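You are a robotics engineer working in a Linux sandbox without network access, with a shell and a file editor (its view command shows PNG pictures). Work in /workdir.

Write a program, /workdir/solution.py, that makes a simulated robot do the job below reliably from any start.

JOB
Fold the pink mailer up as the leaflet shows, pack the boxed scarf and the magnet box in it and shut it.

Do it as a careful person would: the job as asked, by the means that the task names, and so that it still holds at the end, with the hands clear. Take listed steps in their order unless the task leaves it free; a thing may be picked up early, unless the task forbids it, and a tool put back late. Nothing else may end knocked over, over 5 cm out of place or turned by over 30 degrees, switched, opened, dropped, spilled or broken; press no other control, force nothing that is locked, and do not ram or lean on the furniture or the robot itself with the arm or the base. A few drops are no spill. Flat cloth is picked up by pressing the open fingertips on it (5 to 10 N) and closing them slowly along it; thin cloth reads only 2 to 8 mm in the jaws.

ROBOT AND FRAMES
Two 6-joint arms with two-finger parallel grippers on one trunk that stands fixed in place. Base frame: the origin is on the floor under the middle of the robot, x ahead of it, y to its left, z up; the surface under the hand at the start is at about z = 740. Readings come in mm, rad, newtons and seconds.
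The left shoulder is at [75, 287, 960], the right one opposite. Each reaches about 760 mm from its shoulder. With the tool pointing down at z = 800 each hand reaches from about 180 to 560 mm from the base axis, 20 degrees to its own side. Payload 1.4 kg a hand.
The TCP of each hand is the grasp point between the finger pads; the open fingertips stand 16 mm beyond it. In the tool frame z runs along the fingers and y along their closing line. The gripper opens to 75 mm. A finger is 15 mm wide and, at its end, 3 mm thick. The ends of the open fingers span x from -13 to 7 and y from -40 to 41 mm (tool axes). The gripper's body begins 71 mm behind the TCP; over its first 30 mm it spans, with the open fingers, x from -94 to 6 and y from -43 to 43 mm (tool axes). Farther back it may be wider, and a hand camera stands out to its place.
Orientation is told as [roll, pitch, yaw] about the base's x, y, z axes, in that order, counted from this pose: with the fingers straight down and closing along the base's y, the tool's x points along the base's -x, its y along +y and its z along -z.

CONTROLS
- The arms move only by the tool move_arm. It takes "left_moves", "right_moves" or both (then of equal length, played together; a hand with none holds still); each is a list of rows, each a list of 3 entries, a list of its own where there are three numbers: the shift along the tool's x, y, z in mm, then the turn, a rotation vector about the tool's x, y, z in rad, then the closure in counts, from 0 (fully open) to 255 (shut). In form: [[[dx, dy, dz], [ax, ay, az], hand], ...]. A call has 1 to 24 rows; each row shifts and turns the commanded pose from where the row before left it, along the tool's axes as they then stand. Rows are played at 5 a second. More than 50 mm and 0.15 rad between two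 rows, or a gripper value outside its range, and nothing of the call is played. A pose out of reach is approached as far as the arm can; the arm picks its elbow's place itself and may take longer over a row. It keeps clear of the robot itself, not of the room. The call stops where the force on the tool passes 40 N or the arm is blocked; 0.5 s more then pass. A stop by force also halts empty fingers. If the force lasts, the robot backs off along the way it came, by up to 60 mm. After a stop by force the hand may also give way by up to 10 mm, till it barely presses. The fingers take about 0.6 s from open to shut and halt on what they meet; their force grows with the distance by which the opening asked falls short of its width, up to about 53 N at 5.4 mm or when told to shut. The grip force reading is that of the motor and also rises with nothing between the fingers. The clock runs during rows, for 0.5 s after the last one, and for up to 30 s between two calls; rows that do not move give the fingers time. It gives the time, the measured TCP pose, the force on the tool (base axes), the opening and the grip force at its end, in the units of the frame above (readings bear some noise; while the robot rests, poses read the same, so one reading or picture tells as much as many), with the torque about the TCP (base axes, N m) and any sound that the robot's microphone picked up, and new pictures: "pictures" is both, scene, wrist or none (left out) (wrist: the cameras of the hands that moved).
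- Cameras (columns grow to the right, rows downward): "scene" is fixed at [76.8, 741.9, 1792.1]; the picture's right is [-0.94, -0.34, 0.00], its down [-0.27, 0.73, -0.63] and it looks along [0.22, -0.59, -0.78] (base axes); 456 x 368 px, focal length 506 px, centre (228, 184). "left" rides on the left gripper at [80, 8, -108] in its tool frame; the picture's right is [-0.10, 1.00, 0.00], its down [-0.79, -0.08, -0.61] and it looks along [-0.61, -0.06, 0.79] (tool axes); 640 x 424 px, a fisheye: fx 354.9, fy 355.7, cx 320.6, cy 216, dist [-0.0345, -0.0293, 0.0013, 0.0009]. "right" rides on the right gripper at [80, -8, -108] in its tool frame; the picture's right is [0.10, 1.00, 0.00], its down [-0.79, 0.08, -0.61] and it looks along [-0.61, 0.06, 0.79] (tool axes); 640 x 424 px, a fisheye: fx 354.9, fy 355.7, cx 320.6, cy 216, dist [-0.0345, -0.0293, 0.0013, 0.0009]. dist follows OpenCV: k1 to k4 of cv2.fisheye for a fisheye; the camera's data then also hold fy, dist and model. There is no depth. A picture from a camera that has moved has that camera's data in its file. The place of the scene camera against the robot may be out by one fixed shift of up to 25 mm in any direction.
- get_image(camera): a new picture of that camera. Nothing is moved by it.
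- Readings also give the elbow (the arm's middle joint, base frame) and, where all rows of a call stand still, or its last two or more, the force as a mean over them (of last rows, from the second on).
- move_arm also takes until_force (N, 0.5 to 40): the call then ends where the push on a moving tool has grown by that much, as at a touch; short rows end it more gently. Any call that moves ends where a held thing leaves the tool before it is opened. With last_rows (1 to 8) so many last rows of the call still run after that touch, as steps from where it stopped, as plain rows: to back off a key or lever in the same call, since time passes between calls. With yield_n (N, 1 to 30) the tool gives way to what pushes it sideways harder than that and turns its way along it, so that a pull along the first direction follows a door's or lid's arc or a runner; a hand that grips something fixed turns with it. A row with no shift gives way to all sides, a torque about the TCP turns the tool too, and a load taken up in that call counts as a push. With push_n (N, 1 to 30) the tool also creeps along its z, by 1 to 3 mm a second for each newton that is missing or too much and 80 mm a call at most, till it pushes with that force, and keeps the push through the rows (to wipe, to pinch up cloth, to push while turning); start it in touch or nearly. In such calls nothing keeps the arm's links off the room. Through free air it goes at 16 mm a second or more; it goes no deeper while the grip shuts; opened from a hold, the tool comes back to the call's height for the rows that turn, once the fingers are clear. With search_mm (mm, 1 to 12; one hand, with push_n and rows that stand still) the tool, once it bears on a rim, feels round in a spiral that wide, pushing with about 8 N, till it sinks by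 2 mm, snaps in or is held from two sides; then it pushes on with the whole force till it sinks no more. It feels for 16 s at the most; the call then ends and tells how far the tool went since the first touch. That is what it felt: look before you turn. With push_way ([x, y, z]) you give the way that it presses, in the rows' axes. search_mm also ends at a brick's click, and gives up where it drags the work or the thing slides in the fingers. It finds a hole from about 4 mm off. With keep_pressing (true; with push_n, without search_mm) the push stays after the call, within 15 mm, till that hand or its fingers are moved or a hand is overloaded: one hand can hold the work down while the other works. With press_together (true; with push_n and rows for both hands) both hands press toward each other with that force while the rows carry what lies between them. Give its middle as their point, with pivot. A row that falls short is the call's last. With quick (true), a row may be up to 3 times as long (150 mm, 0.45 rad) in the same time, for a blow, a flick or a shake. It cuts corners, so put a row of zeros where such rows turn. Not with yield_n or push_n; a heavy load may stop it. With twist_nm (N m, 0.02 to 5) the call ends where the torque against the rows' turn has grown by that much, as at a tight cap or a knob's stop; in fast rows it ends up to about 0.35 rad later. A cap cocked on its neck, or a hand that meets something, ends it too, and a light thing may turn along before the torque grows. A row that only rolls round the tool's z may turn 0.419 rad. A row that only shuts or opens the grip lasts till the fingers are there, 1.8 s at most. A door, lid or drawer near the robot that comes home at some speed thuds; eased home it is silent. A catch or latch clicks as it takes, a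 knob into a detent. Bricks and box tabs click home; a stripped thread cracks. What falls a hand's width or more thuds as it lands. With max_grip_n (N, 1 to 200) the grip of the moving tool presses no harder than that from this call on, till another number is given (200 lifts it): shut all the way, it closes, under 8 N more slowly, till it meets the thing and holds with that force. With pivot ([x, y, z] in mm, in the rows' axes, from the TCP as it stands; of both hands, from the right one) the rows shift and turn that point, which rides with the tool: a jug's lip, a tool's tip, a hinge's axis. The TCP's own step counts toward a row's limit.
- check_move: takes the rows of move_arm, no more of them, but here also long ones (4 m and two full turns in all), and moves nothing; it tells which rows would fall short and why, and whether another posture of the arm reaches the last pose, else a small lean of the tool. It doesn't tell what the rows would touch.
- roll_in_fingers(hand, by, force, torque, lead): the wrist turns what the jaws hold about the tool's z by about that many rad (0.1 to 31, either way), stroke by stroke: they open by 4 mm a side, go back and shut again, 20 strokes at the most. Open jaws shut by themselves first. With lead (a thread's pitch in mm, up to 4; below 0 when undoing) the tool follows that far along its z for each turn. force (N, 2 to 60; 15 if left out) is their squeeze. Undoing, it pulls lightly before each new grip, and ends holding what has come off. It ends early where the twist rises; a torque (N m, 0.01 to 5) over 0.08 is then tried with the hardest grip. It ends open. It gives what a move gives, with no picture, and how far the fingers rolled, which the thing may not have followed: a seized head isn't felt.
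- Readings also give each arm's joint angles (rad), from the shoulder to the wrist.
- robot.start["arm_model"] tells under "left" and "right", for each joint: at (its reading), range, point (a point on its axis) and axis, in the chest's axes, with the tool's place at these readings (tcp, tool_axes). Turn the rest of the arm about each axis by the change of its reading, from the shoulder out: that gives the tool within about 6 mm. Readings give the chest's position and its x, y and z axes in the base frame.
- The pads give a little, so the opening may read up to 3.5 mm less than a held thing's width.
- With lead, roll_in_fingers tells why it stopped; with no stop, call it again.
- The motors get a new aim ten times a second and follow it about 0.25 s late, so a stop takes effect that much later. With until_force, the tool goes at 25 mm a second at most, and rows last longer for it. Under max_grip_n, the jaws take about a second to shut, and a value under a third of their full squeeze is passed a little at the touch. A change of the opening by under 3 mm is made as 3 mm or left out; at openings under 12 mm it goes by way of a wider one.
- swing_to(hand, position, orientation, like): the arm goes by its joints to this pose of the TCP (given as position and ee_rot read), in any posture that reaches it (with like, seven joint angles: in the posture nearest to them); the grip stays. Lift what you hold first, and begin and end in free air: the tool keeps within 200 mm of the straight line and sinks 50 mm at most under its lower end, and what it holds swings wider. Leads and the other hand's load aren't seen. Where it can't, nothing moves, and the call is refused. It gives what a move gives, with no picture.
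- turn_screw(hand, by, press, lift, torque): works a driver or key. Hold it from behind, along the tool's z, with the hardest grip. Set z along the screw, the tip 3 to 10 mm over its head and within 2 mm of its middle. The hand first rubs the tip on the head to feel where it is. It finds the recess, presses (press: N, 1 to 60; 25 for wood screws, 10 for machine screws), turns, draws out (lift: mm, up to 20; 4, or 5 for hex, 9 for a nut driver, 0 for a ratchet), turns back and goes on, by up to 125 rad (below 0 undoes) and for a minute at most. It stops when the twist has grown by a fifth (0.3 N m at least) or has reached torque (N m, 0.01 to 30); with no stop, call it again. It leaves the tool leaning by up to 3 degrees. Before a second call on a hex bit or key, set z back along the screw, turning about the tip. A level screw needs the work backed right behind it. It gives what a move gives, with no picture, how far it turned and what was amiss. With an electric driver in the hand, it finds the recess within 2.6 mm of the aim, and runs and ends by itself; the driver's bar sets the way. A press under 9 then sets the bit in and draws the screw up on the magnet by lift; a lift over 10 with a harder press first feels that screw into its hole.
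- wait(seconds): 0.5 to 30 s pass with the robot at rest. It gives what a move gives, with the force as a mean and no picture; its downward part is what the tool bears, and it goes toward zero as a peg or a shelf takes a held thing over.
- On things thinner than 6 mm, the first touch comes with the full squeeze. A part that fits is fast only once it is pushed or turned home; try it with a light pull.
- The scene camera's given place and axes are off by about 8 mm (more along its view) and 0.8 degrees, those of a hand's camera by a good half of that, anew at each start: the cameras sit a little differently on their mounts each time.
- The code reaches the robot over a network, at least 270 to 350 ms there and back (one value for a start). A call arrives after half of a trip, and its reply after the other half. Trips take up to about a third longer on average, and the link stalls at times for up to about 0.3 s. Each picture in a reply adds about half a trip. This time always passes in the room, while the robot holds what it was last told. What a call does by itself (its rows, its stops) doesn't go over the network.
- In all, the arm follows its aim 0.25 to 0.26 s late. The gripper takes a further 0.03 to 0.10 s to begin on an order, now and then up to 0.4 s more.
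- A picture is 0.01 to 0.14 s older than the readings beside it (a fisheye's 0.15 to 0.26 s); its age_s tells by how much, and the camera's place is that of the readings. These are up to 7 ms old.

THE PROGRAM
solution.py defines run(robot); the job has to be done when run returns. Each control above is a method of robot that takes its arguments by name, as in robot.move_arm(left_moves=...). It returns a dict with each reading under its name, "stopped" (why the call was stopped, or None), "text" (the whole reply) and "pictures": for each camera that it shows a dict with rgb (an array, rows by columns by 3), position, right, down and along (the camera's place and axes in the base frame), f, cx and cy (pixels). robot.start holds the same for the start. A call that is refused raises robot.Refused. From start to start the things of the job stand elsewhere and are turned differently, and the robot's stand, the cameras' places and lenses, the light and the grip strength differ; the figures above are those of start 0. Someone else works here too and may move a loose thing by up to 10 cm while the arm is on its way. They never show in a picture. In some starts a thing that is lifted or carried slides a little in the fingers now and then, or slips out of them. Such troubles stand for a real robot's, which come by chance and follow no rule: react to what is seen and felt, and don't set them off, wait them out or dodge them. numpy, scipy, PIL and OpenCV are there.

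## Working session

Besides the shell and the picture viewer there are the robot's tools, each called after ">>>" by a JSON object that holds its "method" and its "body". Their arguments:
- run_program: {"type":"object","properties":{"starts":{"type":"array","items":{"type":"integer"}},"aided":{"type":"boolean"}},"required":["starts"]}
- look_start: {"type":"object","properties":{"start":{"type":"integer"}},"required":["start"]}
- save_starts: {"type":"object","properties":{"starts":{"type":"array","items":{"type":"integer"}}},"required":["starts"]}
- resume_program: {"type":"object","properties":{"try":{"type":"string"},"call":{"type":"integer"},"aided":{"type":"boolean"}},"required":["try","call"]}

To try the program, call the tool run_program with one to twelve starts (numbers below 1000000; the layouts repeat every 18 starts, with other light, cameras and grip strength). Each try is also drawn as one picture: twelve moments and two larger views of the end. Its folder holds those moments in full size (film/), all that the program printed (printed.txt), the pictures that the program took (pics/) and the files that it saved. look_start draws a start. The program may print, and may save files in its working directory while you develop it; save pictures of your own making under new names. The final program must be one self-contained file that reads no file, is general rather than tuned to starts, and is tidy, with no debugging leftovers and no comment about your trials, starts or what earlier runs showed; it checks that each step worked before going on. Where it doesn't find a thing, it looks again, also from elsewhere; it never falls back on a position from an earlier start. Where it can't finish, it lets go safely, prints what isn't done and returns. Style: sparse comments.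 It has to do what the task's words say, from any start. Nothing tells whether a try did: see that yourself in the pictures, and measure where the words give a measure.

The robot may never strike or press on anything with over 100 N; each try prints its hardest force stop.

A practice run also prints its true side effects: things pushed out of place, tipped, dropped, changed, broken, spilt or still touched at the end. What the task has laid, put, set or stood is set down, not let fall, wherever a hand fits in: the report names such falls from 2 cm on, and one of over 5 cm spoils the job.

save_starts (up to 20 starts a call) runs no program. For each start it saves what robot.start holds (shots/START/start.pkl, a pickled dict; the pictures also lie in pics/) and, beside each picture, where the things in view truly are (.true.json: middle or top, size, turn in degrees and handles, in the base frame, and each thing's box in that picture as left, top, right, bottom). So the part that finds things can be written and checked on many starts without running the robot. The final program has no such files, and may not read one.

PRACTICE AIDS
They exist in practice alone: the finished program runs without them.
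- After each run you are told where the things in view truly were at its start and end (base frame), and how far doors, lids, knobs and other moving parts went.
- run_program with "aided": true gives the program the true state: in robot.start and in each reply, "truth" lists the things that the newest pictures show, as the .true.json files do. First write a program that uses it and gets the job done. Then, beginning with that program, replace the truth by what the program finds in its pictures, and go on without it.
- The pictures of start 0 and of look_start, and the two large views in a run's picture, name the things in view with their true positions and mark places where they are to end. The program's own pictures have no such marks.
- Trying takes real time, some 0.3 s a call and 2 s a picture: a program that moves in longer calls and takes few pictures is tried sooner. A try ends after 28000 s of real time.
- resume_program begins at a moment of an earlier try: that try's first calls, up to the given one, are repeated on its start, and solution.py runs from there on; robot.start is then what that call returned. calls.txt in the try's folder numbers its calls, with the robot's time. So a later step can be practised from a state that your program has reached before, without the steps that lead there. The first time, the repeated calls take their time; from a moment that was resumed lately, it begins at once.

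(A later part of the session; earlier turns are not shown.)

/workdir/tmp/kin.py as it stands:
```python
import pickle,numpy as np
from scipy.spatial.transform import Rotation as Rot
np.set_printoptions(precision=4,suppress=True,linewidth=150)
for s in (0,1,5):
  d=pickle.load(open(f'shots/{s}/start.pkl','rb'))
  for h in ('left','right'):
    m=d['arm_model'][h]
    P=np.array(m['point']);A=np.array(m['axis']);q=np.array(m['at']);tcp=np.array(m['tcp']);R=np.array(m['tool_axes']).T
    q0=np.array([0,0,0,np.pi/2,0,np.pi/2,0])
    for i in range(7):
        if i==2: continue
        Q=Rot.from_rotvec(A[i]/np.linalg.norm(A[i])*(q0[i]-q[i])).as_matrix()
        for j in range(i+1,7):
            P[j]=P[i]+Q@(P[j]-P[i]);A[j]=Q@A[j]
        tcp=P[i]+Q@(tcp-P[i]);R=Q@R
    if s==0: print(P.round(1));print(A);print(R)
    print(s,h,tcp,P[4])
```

```bash
cd /workdir && ls && wc -l dev/*.py && cat mk.sh && cat dev/job.py
```

```text
dev
mk.sh
pics
runs
shots
solution.py
start0
tmp
    63 dev/base1.py
    33 dev/cam.py
    54 dev/clear.py
   124 dev/dev.py
    47 dev/exp.py
   340 dev/eye.py
     6 dev/film.py
    27 dev/fork.py
    13 dev/hdr.py
     4 dev/ids.py
   663 dev/job.py
    93 dev/kin.py
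    55 dev/model.py
     8 dev/off.py
    14 dev/rep.py
   278 dev/rig.py
    13 dev/sheet.py
   207 dev/sim.py
    85 dev/track0.py
     9 dev/try.py
    29 dev/var.py
    25 dev/x1.py
     5 dev/x10.py
    64 dev/x2.py
    80 dev/x3.py
    89 dev/x4.py
    65 dev/x5.py
    70 dev/x6.py
    28 dev/x7.py
    47 dev/x8.py
    27 dev/x9.py
  2665 total
cd /workdir/dev; cat kin.py cam.py model.py eye.py rig.py job.py dev.py $1.py > ../solution.py


WORK_X = 408
CARRY_LEAN = 12


def span(a, b, step):
    return np.linspace(a, b, 1 + max(1, math.ceil(abs(b - a) / step)))


def along(table, t):
    """The columns of a table of rows, interpolated at t on its first column."""
    table = np.array(table, float)
    return [np.interp(t, table[:, 0], column) for column in table.T[1:]]


def wall_axes(end, wall, ear=0):
    """Up a wall (end: -1 front, 1 back), out along its ear, and the ear's inward normal."""
    (c, s), (C, S) = cs(wall), cs(ear)
    inward, side = vec(-end * s, 0, c), vec(0, 1, 0)
    return vec(end * c, 0, s), C * side + S * inward, C * inward - S * side


def ear_point(end, wall, ear, up, out, off=0):
    u, d, n = wall_axes(end, wall, ear)
    return vec(WALL_X * end, EAR_Y, CARD / 2) + up * u + out * d - off * n


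def ear_pinch(end, table, wall, camera_up=False, opening=0):
    """The tool on an ear; the table's rows are wall angle, ear angle, slant of the fingers, up and out."""
    ear, slant, up, out = along(table, wall)
    u, d, _ = wall_axes(end, wall, ear)
    c, s = cs(slant)
    return tool(ear_point(end, wall, ear, up, out), -(c * d + s * u), (c * u - s * d) * (1 if camera_up else -1),
                TIP + [0, max(0, opening / 2 - 2), 0])


BACK_ARC = [(0, 42, -5, 38, 23), (20, 42, 10, 38, 23), (58, 38, 28, 38, 24), (80, 15, 29, 39, 24),
            (100, -15, 29, 39, 24), (130, -24, 29, 39, 24), (158, -35, 29, 39, 24)]
FRONT_LIFT = [(0, 42, 0, 38, 16), (30, 42, 18, 39, 16), (70, 28, 42, 41, 16), (95, 12, 46, 42, 16)]
FRONT_ARC = [(50, 20, 32, 38, 14), (70, 15, 32, 38, 14), (95, -10, 32, 38, 14), (130, -22, 32, 38, 14),
             (165, -38, 32, 37, 14)]
EAR_LIFT = [(6, 0), (14, 1), (24, 5), (32, 9.5), (38, 15)]
SIDE_LIFT = [(6, 0), (14, 0), (34, -2), (48, 2), (58, 8), (70, 16), (82, 27)]
# ear angle, then the tool's ahead, inward and camera bearing
SWEEP = {-1: [(-25, 25, 34, 247), (20, 25, 27, 245), (60, 20, 26, 243), (100, 10, 26, 240), (150, -11, 28, 249)],
         1: [(-50, -2, 28, 208), (20, -2, 30, 232), (50, 13, 36, 240), (100, 25, 42, 243), (150, 35, 44, 246)]}
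# the inner fingertip's x, y and z, the tool's ahead and inward lean and the opening
ROLL = [(-13, 199, 7, 27, 38, 0), (-13, 192, 20, 27, 38, 0), (-13, 181, 41, 27, 38, 0), (-13, 163, 63, 27, 38, 14),
        (-13, 141, 79, 27, 36, 40), (-13, 119, 89, 27, 34, 64), (-8, 96, 94, 32, 32, 64), (2, 76, 91, 39, 32, 64),
        (12, 62, 83, 45, 32, 64), (16, 53, 71, 48, 30, 64), (16, 50, 57, 47, 24, 62), (16, 53, 44, 46, 16, 54),
        (16, 59, 32, 45, 12, 42), (16, 62, 23, 45, 6, 36), (16, 66, 19, 45, 0, 30), (16, 71, 19, 45, 0, 22),
        (16, 75, 20, 45, 0, 17), (16, 79, 20, 45, 0, 13)]
WALL, EAR = {-1: 'front', 1: 'back'}, {-1: 'fear', 1: 'bear'}
ITEMS = {'boxed scarf': (120, 54, 18), 'magnet box': (72, 46, 16)}


def astride(x, y, z, ahead=27, inward=0, opening=0):
    return pose((x, y, z), ahead, inward, 180, TIP - [0, opening / 2, 0])


def flap(name, back, lid, angle):
    """A flap of the lid as a frame: origin on its crease, x along the lid, y outward, z into the box."""
    F = fold({'back': back, 'lid': lid, name: angle})[name]
    origin = {'wingL': (115.3, WING_Y), 'tuck': (219.7, 0), 'lid': (115.3, 0)}[name]
    return F @ frame(p=[*origin, CARD / 2])


def flap_pinch(F, x, y, slant):
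    c, s = cs(slant)
    return F @ tool((x, y, 0), vec(-c, -s, 0), vec(-s, c, 0))


class Job(Rig):
    def survey(self):
        self.mailer = frame(p=(WORK_X, 0, TABLE))
        views = [View(picture) for picture in self.robot.start['pictures'].values()]
        move, _ = seek([Shade(view, inv(self.mailer) @ view.pose) for view in views], self.angles, 210, (-24, 0, 24))
        self.mailer = self.mailer @ move
        self.calibrate()

    def calibrate(self):
        over = pose((-30, 110, 110), 10, 15, 180)
        shots = {arm: [] for arm in self.arms}
        for opening in (75, 0):
            self.go({arm: [over] for arm in self.arms}, opening=opening, still=4)
            for arm in self.arms:
                shots[arm].append((self.picture(arm), arm.opening))
        for arm in self.arms:
            arm.lens = find_lens(arm.s, shots[arm])
            self.look(arm)

    def park(self, *arms):
        self.go({arm: [pose((-50, 220, 130), 10, 20, 150)] for arm in arms})

    def inspect(self, arm, *mishaps):
        """Look at the whole mailer from above one side; failing that, from elsewhere and for any fold."""
        for point, camera in (((0, 190, 120), 170), ((-40, 210, 170), 160), ((-70, 150, 190), 185)):
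            arm.go(pose(point, 5, 30, camera), still=1)
            if self.look(arm, *mishaps):
                return
            self.spread, self.drift = {c: max(spread, 20) for c, spread in self.spread.items()}, 40
        raise Trouble('the mailer is not to be seen')

    def hold(self, arm, x, y, ahead, inward, camera, force=20, short=0):
        """Press the floor down; short keeps the wrist in front of the upright lid on the way there."""
        def at(z, short=0):
            return pose((x - short, y, z), ahead, inward, camera)
        arm.go(shifted(at(105, short), (-15, 40, 0)), at(80, short), at(20, short), at(20), opening=0, still=2)
        self.look(arm)
        arm.settle(at(9), tries=1, near=2)
        for less in (0, 3, 6):
            arm.press(5, rows=4)
            if arm.press(force - less, rows=6, keep_pressing=True):
                return
        raise Trouble('the mailer could not be held down')

    def unhold(self, arm):
        arm.rise(20)
        T = arm.pose()
        arm.go(shifted(T, (-10, 10, 70)), shifted(T, (-25, 90, 95)))
        self.park(arm)

    def pry(self, arm, x, edge, lift, ahead, preload, opening, **expected):
        """Lift a flap off the table by the friction of one finger pad on its cut edge; lift has rows of up, inward."""
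        def at(gap, z):
            return pose((x, edge + gap, z), ahead, 7, 188, vec(7, opening / 2, 14.5))
        arm.go(at(25, 85), at(16, 60), at(14, 20), opening=opening, still=2)
        self.look(arm)
        arm.settle(at(8, 10), near=2)
        arm.go(at(7, 3), step=5)
        arm.press(7, rows=5)
        self.note(arm, 'down', False)
        arm.press(3, by=(0, apply(at(-preload, 0), TIP)[1] - arm.tip()[1], 0), rows=6)
        self.note(arm, 'preloaded', False)
        inward, top = self.mailer[:3, 1] * -arm.s, lift[-1][0]
        path = [shifted(arm.aim, inward * along(lift, up)[0] + UP * up) for up in span(6, top, 3.5)]
        self.play({arm: [(T, arm.grip) for T in path + path[-1:]]})
        self.note(arm, 'pried')
        arm.sag = np.zeros(6)
        arm.go(at(14, top + 2), still=1)
        arm.level(0)
        arm.expect(**expected)
        self.look(arm)

    def pry_ear(self, arm, end):
        for preload in (15, 21, 27, 21):
            if arm.angle(EAR[end]) > 10:
                return
            self.pry(arm, end * 80, 134.5, EAR_LIFT, 18 if end > 0 else 5, preload, 75, **{EAR[end]: (12, 9)})
        if arm.angle(EAR[end]) < 10:
            raise Trouble('an ear would not lift off the table')

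    def scoop_ear(self, arm, end, at):
        """Pinch an ear of a wall that lies flat, one finger sliding in under it."""
        self.pry_ear(arm, end)
        T = at(0, 36)
        arm.go(shifted(T, (0, 62, 40)), opening=36)
        arm.settle(shifted(T, (0, 45, -3)), 1)
        self.look(arm)
        low = UP * (4 - apply(T, TIP + [0, 16, 0])[2])
        arm.settle(shifted(T, low + (0, 36, 0)), 1)
        arm.go(shifted(T, low + (0, 12, 0)), shifted(T, (0, -2, -1)), step=8, still=1)
        arm.go(*[at(0, o) for o in (29, 22, 15, 8)], opening=(29, 22, 15, 8), still=1)
        arm.set_grip(0, rows=4, max_grip_n=25)
        self.note(arm, 'grip')

    def pinch_ear(self, arm, T):
        arm.go(shifted(T, -T[:3, 2] * 70), opening=34)
        arm.settle(shifted(T, -T[:3, 2] * 45), 1)
        self.look(arm)
        arm.go(T, step=10, still=1)
        arm.set_grip(0, rows=4, max_grip_n=200)
        self.note(arm, 'grip')

    def turn(self, arm, at, *stops):
        """Carry the pinched ear round through these wall angles; False as soon as the fingers are empty."""
        for a, b in zip(stops, stops[1:]):
            if arm.opening > 1:
                arm.go(*[at(t) for t in span(a, b, 4)[1:]], still=1)
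                self.note(arm, f'turn {b}', False)
        return arm.opening > 1

    def let_go(self, arm, end, wall, ear):
        """wall, ear: the angles that they should spring back to."""
        held, T, self.drift = arm.opening > 1, arm.pose(), 15
        arm.set_grip(26, max_grip_n=200)
        arm.go(shifted(T, -T[:3, 2] * 50 + (0, 10, 5)), still=1)
        arm.expect(**{WALL[end]: (wall, 10) if held else (40, 25), EAR[end]: (ear, 10 if held else 20)})
        self.look(arm)
        arm.go(shifted(T, -T[:3, 2] * 70 + (-15, 35, 20)))

    def push_blank(self, end, x):
        """Both hands push on the side panels' edges at this end till the mailer's middle is at x, square."""
        def at(gap, z):
            return pose((end * (49.7 + gap), 186, z), 0, 33, 90)
        self.go({arm: [shifted(at(12, 70), (0, 25, 0)), at(12, 16)] for arm in self.arms}, opening=0, still=2)
        for arm in self.arms:
            self.look(arm)
            arm.settle(at(12, 5), tries=1, near=2)
        goal = frame(p=[x, self.mailer[1, 3], TABLE])
        way = {arm: goal @ arm.own(at(1.5, 0)) for arm in self.arms}
        self.press({arm: np.zeros(3) for arm in self.arms}, 2, rows=4)
        for gain in (1, 1.2):
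            by = {arm: (apply(way[arm], TIP) - apply(arm.in_base(), TIP)) * [gain, 0, 0] for arm in self.arms}
            self.press(by, 2, rows=3 + int(max(abs(b[0]) for b in by.values()) / 8))
        self.press({arm: vec(end * 16, 0, 0) for arm in self.arms}, 1, rows=3)
        self.mailer = goal
        for arm in self.arms:
            arm.rise(15)
        self.go({arm: [shifted(at(15, 70), (0, 25, 0))] for arm in self.arms}, still=1)
        for arm in self.arms:
            self.look(arm)

    def square(self, slack=12, nearer_only=False):
        x, yaw = self.mailer[0, 3], math.degrees(math.asin(self.mailer[1, 0]))
        ahead = 186 * abs(cs(yaw)[1])
        if x > WORK_X + slack or abs(yaw) > slack / 2.4:
            self.push_blank(1, min(WORK_X, x - ahead))
        if self.mailer[0, 3] < WORK_X - slack and not nearer_only:
            self.push_blank(-1, WORK_X)

    def back_wall(self, arm):
        """Fold the wall far past upright and keep it there a while, so that it stays up."""
        def at(wall, opening=0):
            tilt, yaw = along([(60, 0, 0), (80, 2, 0), (105, 2, 0), (125, 0, 4), (155, 0, 12)], wall)
            return frame(rz(yaw) @ rx(tilt), UP * 1.5 * tilt) @ ear_pinch(1, BACK_ARC, wall, False, opening)
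        for _ in range(4):
            self.park(arm)
            self.hold(arm.other, -8, 42, 18, 20, 90)
            start = self.angles['back'] if self.angles['back'] > 20 else 0
            if start:
                self.pinch_ear(arm, at(start))
            else:
                self.scoop_ear(arm, 1, at)
            if self.turn(arm, at, start, max(start, 40), max(start, 65)):
                arm.set_grip(0, max_grip_n=200)
            held = self.turn(arm, at, max(start, 65), 92)
            self.unhold(arm.other)
            if held:
                self.mailer = frame(p=[WORK_X, self.mailer[1, 3], TABLE])
                arm.go(at(100), step=10)
            if self.turn(arm, at, 100, 140, 162):
                self.robot.wait(seconds=10)
            self.turn(arm, at, 162, 97)
            arm.expect(wing=(-10, 12), tuck=(5, 12), front=(2, 5))
            arm.other.expect(bear=(-15, 10))
            self.let_go(arm, 1, 89, -10)
            self.park(*self.arms)
            self.square()
            if self.angles['back'] > 68:
                return
        raise Trouble('the back wall would not stay up')

    def front_wall(self, arm):
        """Lift the wall with one grip on its ear, then fold it far past upright with another."""
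        def lifting(wall, opening=0):
            return ear_pinch(-1, FRONT_LIFT, wall, True, opening)

        def over(wall):
            return ear_pinch(-1, FRONT_ARC, wall)
        self.hold(arm.other, 14, 52, 5, 25, 76, short=58)
        for _ in range(6):
            if self.angles['front'] < 22:
                self.scoop_ear(arm, -1, lifting)
                self.turn(arm, lifting, 0, 60, 96, 65)
                self.let_go(arm, -1, 40, 15)
            else:
                start = max(self.angles['front'], 50)
                arm.go(pose((-90, 170, 110), 10, 35, 150))
                self.pinch_ear(arm, over(start))
                if self.turn(arm, over, start, 120, 157):
                    self.robot.wait(seconds=10)
                self.turn(arm, over, 157, 97)
                arm.other.expect(fear=(-20, 10))
                self.let_go(arm, -1, 89, -10)
            if self.angles['front'] > 72:
                self.park(arm)
                self.unhold(arm.other)
                return self.square(slack=24)
        raise Trouble('the front wall would not stay up')

    def hold_floor(self, arm):
        self.hold(arm, -14, 51, 9, 23, 91)

    def sweep_ear(self, arm, end, last):
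        def at(angle):
            lean = along([(0, self.angles[WALL[end]]), (40, 86), (100, 86), (160, 78)], angle)[0]
            return pose(ear_point(end, lean, angle, 19, 32, 4.5), *along(SWEEP[end], angle))
        first = min(arm.angle(EAR[end]), 20) - 30
        wide = shifted(at(first), (end * 8, 42, 8))
        arm.go(pose((end * 25, 190, 110), 5, 28, 240), shifted(wide, (0, 20, 55)), wide, opening=0, still=2)
        self.look(arm)
        arm.settle(shifted(at(first), (end * 6, 26, 0)), tries=1, near=3)
        arm.go(*[at(t) for t in span(first, last, 10)], step=12, still=1)
        if last > 150:
            arm.settle(at(last), near=2.5)
            self.robot.wait(seconds=4)
        self.note(arm, 'swept')
        arm.go(*[at(a) for a in span(last, 60, 14)[1:]])
        arm.go(shifted(at(60), (0, 45, 30)), shifted(at(60), (-10 * end, 65, 75)))
        arm.expect(**{EAR[end]: (55, 28), WALL[end]: (80, 7)})

    def nudge(self, arm, end):
        """Push a wall upright from outside, the back one by the lid's wing."""
< truncated lines 348-383 >
...lift off the table')

    def roll_side(self, arm):
        """One finger raises the side and rolls it over the ears while the other comes to back the outer wall."""
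        def roll(rows, step=10):
            arm.go(*[astride(*row) for row in rows], opening=[row[-1] for row in rows], step=step, still=1)
            self.note(arm, 'roll', False)
        for square in (85, 89, 91):
            self.fold_ears(arm, 84, square)
            self.lift_side(arm)
            arm.go(astride(-13, 238, 60, 27, 25), astride(-13, 232, 16, 27, 38), opening=0, still=2)
            self.look(arm)
            arm.settle(astride(-13, 224, 7, 27, 38), 1)
            roll(ROLL[:8])
            arm.expect(outer=(85, 7), top=(33, 9), inner=(6, 4))
            self.look(arm, dict(outer=55, top=65), dict(outer=16, top=75), dict(outer=0, top=10))
            if arm.angle('outer') > 68:
                roll(ROLL[8:15])
                roll(ROLL[15:], 2)
                return self.latch(arm)
            arm.go(shifted(arm.pose(), (-10, 35, 55)), step=15)
            arm.expect(outer=(arm.angle('outer') * .4, 12), top=(arm.angle('top') * .5, 14), inner=(2, 4))
        raise Trouble('a side wall would not rise')

    def latch(self, arm):
        """With the palm on the ridge, squeeze the tabs over their slots, then ease the fingers and press them home."""
        self.heard = ''
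        arm.press(8, rows=6)
        self.note(arm, f'landed {math.degrees(math.asin(arm.pose()[0,2])):.1f}', False)
        for force in (16, 19, 22, 22):
            arm.press(force - 4, rows=4)
            arm.set_grip(0, rows=5, max_grip_n=28)
            self.note(arm, 'pinched', False)
            arm.press(force, rows=3)
            arm.grip = closure(12.5)
            arm.press(force, rows=6)
            self.note(arm, f'eased {force} {math.degrees(math.asin(arm.pose()[0,2])):.1f}', False)
            if self.heard.count('click') > 1:
                break
        else:
            raise Trouble('a side did not latch')
        arm.grip = closure(12.5)
        for force in (4, 8, 12, 16):
            arm.press(force, rows=3)
        arm.set_grip(0, rows=5, max_grip_n=28)
        arm.press(16, rows=3, keep_pressing=True)
        arm.expect(outer=(90, 1), top=(90, 3), inner=(90, 3), fear=(90, 1), bear=(90, 1), front=(89, 2), back=(89, 2))
        self.note(arm, 'latched')

    def take_wall(self, arm, x, ahead):
        def at(z, opening=34):
            return astride(x, 85 - opening / 2, z, ahead, 0, opening)
        for _ in range(3):
            arm.go(shifted(at(115), (-15, 40, 0)), at(84), opening=34, still=2)
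            self.look(arm)
            arm.settle(at(76), 1)
            arm.go(at(46), step=15, still=1)
            arm.set_grip(0, rows=4, max_grip_n=30)
            self.note(arm, 'wall held')
            if 6 < arm.opening < 14:
                return
            self.leave_wall(arm)
        raise Trouble('a side wall could not be gripped')

    def leave_wall(self, arm):
        arm.set_grip(26, rows=3, max_grip_n=200)
        arm.rise(24)
        T = arm.pose()
        arm.go(shifted(T, (-8, 0, 80 - apply(T, TIP)[2])), step=15, still=1)

    def lean_lid(self, arm):
        """Bend the lid back, to make room for the wrists over the box."""
        def at(lid):
            return pose(apply(flap('lid', 86, 0, lid), (80, 58, 3)), 46, 12, 170)
        self.leave_wall(arm)
        arm.go(*[at(a) for a in span(25, -44, 6)], opening=0, step=12, still=3)
        self.note(arm, 'lid leant')
        arm.go(at(-15), at(20), astride(-12, 85, 90, 31))
        arm.expect(lid=(-17, 9), back=(86, 3))

    def find(self, arm, name, around, reach):
        """The top of an item within reach of a point of the base frame, or None."""
        view = self.picture(arm)
        hidden = gripper_mask(view, arm.lens, arm.opening)
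        U, quality = spot(view, arm.in_base() @ arm.lens, hidden, ITEMS[name], around, reach)
        return U if quality > .42 else None

    def search(self, name):
        arms = self.arms if name == 'boxed scarf' else self.arms[::-1]
        for x, y, camera in ((-95, 300, 180), (-30, 400, 130), (-120, 170, 180)):
            for arm in arms:
                arm.go(pose((x, y, 220), 15, 5, camera), opening=75, still=2)
                U = self.find(arm, name, apply(self.mailer, (30, 270 * arm.s, ITEMS[name][2])), 280)
                if U is not None:
                    return U
                self.park(arm)
        raise Trouble(f'the {name} is nowhere to be seen')

    def pick(self, name):
        """Grip an item across its width and lift it a little; gives the arm, or None."""
        _, width, height = ITEMS[name]
        U = self.search(name)
        arm = self.left if apply(inv(self.mailer), U[:3, 3])[1] > 0 else self.right

        def at(up, out=0):
            V = arm.own(inv(self.mailer) @ U)
            bearing = (math.degrees(math.atan2(V[1, 0], V[0, 0])) - 35) % 180 + 35
            return frame(rz(bearing - 90), V[:3, 3]) @ pose((0, out, up - height), 0, CARRY_LEAN, 90)
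        for up, out in ((105, 25), (44, 0), (44, 0), (44, 0), (44, 0)):
            arm.settle(at(up, out), 1, near=4, opening=75)
            before, U = U, self.find(arm, name, vec(*U[:2, 3], TABLE + height), 130)
            if U is None or not out and np.linalg.norm(U[:2, 3] - before[:2, 3]) < 9:
                break
        if U is not None:
            arm.settle(at(30), 1)
            arm.go(at(4), step=9, still=2)
            arm.set_grip(0, rows=4, max_grip_n=30)
            self.note(arm, 'gripped')
            if abs(arm.opening - width) < 5:
                arm.go(at(20), step=10, still=1)
                if abs(arm.opening - width) < 5:
                    return arm
            arm.set_grip(75, max_grip_n=200)
        arm.rise(70)
        return None

    def place(self, arm, name, level):
        _, width, height = ITEMS[name]

        def at(up, y=0):
            return pose((2, y, up), 4, CARRY_LEAN, 90)
        if arm.tip()[1] > 200:
            arm.go(at(22, 200))
        arm.go(at(82, 185), at(82), still=2)
        self.look(arm)
        arm.settle(at(78), 1)
        if abs(arm.opening - width) < 5:
            arm.go(at(level + 9), step=14, still=1)
            arm.press(4, rows=5)
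            self.note(arm, 'down')
        arm.set_grip(width + 7, rows=3, max_grip_n=200)
        arm.rise(12)
        arm.go(at(78), step=15, still=1)
        self.look(arm)
        packed = self.lies_inside(arm, name, level + height)
        arm.go(at(100, 150))
        self.park(arm)
        return packed

    def lies_inside(self, arm, name, top):
        """Whether the middle of the box shows the colour of this item's top."""
        view = self.picture(arm)
        points = np.mgrid[-15:16:5, -24:25:6, top:top + 1].reshape(3, -1).T
        at = view.project(apply(inv(arm.in_base() @ arm.lens) @ self.mailer, points)).astype('float32')
        rgb = cv2.remap(view.rgb.astype('float32'), at[None, :, 0], at[None, :, 1], cv2.INTER_LINEAR)[0]
        bluish = rgb[:, 2] > 1.1 * rgb[:, 0]
        share = np.mean(bluish if name == 'boxed scarf' else ~bluish & (rgb[:, 1] > .84 * rgb[:, 0]))
        print('   inside', share, np.median(rgb, 0))
        return share > .55

    def pack(self, name, level):
        for _ in range(5):
            arm = self.pick(name)
            if arm and self.place(arm, name, level):
                return
        raise Trouble(f'the {name} could not be packed')

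    def centre(self):
        """Slide the box by one wall to where both hands reach its lid well."""
        arm = self.left if self.mailer[1, 3] > 0 else self.right
        self.take_wall(arm, -6, 27)
        for self.mailer in between(self.mailer, frame(p=[WORK_X, 0, TABLE]), 70):
            arm.go(astride(-6, 85, 46, 27), step=12)
        arm.settle(astride(-6, 85, 46, 27), 1)
        self.drift = 15
        self.leave_wall(arm)
        for arm in (arm, arm.other):
            self.inspect(arm)
            self.park(arm)

    def fold_wings(self):
        def at(back, lid, wing):
            return flap_pinch(flap('wingL', back, lid, wing), 62, 30, 48)
        back, lid = self.angles['back'], self.angles['lid']

        def first(arm, away=0):
            T = at(back, lid, arm.angle('wing'))
            T = frame(at(88, -3, max(arm.angle('wing'), -5))[:3, :3], T[:3, 3])
            return shifted(T, -T[:3, 2] * away)
        self.go({arm: [first(arm, 75), first(arm, 50)] for arm in self.arms}, opening=50, still=2)
        for arm in self.arms:
            self.look(arm)
        back, lid = self.angles['back'], self.angles['lid']
        self.go({arm: [first(arm)] for arm in self.arms}, step=12, still=1)
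        self.set_grips(0, rows=5, max_grip_n=25)
        for a, b in ((0, 50), (50, 85), (85, 45)):
            self.go({arm: [at(89, np.interp(w, (0, 50), (-4, 8)), w) for w in span(a, b, 6)] for arm in self.arms}, still=1)
            self.note(self.left, f'wings {b}')
        T = at(89, 8, 45)
        self.set_grips(30, max_grip_n=200)
        self.go({arm: [shifted(T, -T[:3, 2] * 55)] for arm in self.arms}, step=15, still=1)
        for arm in self.arms:
            arm.expect(wing=(42, 16), lid=(3, 9), back=(87, 3))
        for arm in self.arms:
            self.look(arm)

    def crease_wings(self):
        """Swing each wing in with the near finger and squeeze it flat against the lid, which the far finger backs."""
        def at(wing, away=0):
            c, s = cs(wing)
            opening = 30 * s + np.interp(wing, (100, 170), (12, 2))
            inward = np.interp(wing, (45, 90, 170), (0, WIN, 2))
            T = tool((72, WING_Y + 30 * c - inward + away, 30 * s + 1), vec(-cs(SLOT)[0], -cs(SLOT)[1], 0), vec(-1, 1, 0),
                     TIP - [0, opening / 2, 0])
            return flap('lid', self.angles['back'], 0, self.angles['lid']) @ T, opening
        self.go({arm: [at(45, 60)[0], at(45, 40)[0]] for arm in self.arms}, opening=at(45)[1], still=2)
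        for arm in self.arms:
            self.look(arm)
        for arm in self.arms:
            arm.settle(at(45, 22)[0], 1)
        for a, b in ((45, 100), (100, 170)):
            poses, openings = zip(*[at(w) for w in span(a, b, 8)])
            self.go({arm: poses for arm in self.arms}, opening=openings, step=10, still=2)
            self.note(self.left, f'creased {b}')
        self.robot.wait(seconds=3)
        poses, openings = zip(*[at(w) for w in span(170, 125, 12)])
        self.go({arm: poses for arm in self.arms}, opening=openings)
        self.go({arm: [at(90, 22)[0], at(90, 60)[0]] for arm in self.arms}, opening=at(90)[1], step=12, still=1)
        for arm in self.arms:
            arm.expect(wing=(85, 22), lid=(4, 6))
        for arm in self.arms:
            self.look(arm)
        self.park(*self.arms)

    def fold_tuck(self, arm):
        self.hold_ridge(arm.other, -12, 16)

        def at(lid, tuck):
            return flap_pinch(flap('tuck', self.angles['back'], lid, tuck), 24, 40, 35)
        T = at(self.angles['lid'], self.angles['tuck'])
        arm.go(shifted(T, -T[:3, 2] * 60 + (0, 40, -10)), shifted(T, -T[:3, 2] * 55), opening=50, still=2)
        self.look(arm)
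        lid, first = self.angles['lid'], self.angles['tuck']
        arm.go(at(lid, first), step=12, still=1)
        arm.set_grip(0, rows=4, max_grip_n=200)
        arm.go(*[at(np.interp(t, (first, 60), (lid, -8)), t) for t in span(first, TUCK_FOLD, 6)], still=2)
        self.note(arm, 'tuck')
        arm.go(*[at(np.interp(t, (50, 90), (3, -8)), t) for t in span(TUCK_FOLD, 50, 6)], still=1)
        T = at(3, 50)
        arm.set_grip(36)
        arm.go(shifted(T, -T[:3, 2] * 55), step=15, still=1)
        arm.expect(tuck=(45, 18), lid=(3, 8))
        self.look(arm)

    def hold_ridge(self, arm, x, ahead):
        def at(z):
            return pose((x, 85, z), ahead, 24, 180)
        arm.go(shifted(at(100), (-10, 60, 0)), shifted(at(76), (0, 8, 0)), opening=0, still=2)
        self.look(arm)
        arm.settle(at(69), 2)
        arm.press(5, rows=4)
        arm.press(RIDGE, rows=5, keep_pressing=True)
        self.note(arm, 'ridge')

    def leave_ridge(self, arm):
        arm.rise(15)
        arm.go(shifted(arm.pose(), (-15, 50, 25)))
        self.park(arm)

    def tuck_in(self, arm):
        """Push the tuck flap in with the near finger and bring the lid down with the far one."""

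        def near(point, opening=75, ahead=AHEAD):
            return pose(point, ahead, 18, 90, TIP - [0, opening / 2, 0])

        def on_tuck(lid, tuck):
            return apply(flap('tuck', 89, lid, tuck), (REACH, 22, -1.5))
        lid = self.angles['lid'] + self.angles['back'] - 89
        P = on_tuck(lid, self.angles['tuck'])
        arm.go(near(P + (0, 90, 50)), near(P + UP * 25), opening=75, still=2)
        self.look(arm)
        lid, first = self.angles['lid'] + self.angles['back'] - 89, self.angles['tuck']
        arm.settle(near(on_tuck(lid, first) + UP * 6), 1)
        arm.go(*[near(on_tuck(a, first)) for a in span(lid, LOW, 4)], step=8)
        self.note(arm, 'landed')
        arm.go(*[near(on_tuck(LOW, t) + (OVER * (t - first) / (SQUEEZE - first), 0, 0)) for t in span(first, SQUEEZE, 8)], step=8, still=2)
        self.note(arm, 'pushed')
        for rows in (SQUEEZE_PATH[:2], SQUEEZE_PATH[2:4], SQUEEZE_PATH[4:]):
            arm.go(*[near((x, 22, z), *rest) for x, z, *rest in rows], opening=[row[2] for row in rows], step=5, still=1)
            self.note(arm, 'lowered')
        arm.go(near((-90, 22, 64), 68, 3), opening=68, step=5)
        arm.press(10, rows=8)
        self.note(arm, 'home')
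        self.robot.wait(seconds=10)
        arm.rise(20)
        arm.go(near((-85, 30, 125), 66, 3), near((-80, 60, 140)), still=1)
        arm.expect(lid=(86, 8), tuck=(90, 8), back=(89, 3), front=(85, 4))
        self.look(arm, dict(lid=65, tuck=75), dict(lid=42, tuck=64))
        self.inspect(arm)
        self.park(arm)
        self.leave_ridge(arm.other)

    def shut_lid(self, arm):
        def at(z):
            return pose((-36, 12, z), 10, 10, 180)
        top = apply(flap('lid', 89, 0, self.angles['lid'] + self.angles['back'] - 89), (LID_L, 0, 0))[2]
        arm.go(at(top + 25), opening=40, still=2)
        self.look(arm)
        arm.go(at(66), step=6)
        arm.press(10, rows=8)
        self.note(arm, 'pressed')
        self.robot.wait(seconds=10)
        arm.rise(20)
        arm.go(shifted(at(120), (-20, 20, 0)), still=1)
        arm.expect(lid=(88, 6), tuck=(90, 8))
        self.look(arm, dict(lid=65, tuck=75), dict(lid=42, tuck=64))
        self.inspect(arm)
        self.park(arm)


VEE, SQUEEZE, TUCK_FOLD, RIDGE, AHEAD, REACH, LOW, OVER, DOWN = 44, 118, 104, 18, 24, 38, 50, 9, 28
SQUEEZE_PATH = [(-29, 88, 60, 24), (-35, 82, 48, 24), (-40, 73, 44, 24), (-44, 61, 43, 24), (-54, 64, 48, 15), (-70, 67, 58, 7), (-82, 70, 66, 3)]
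SLOT, WIN = 56, 8
```

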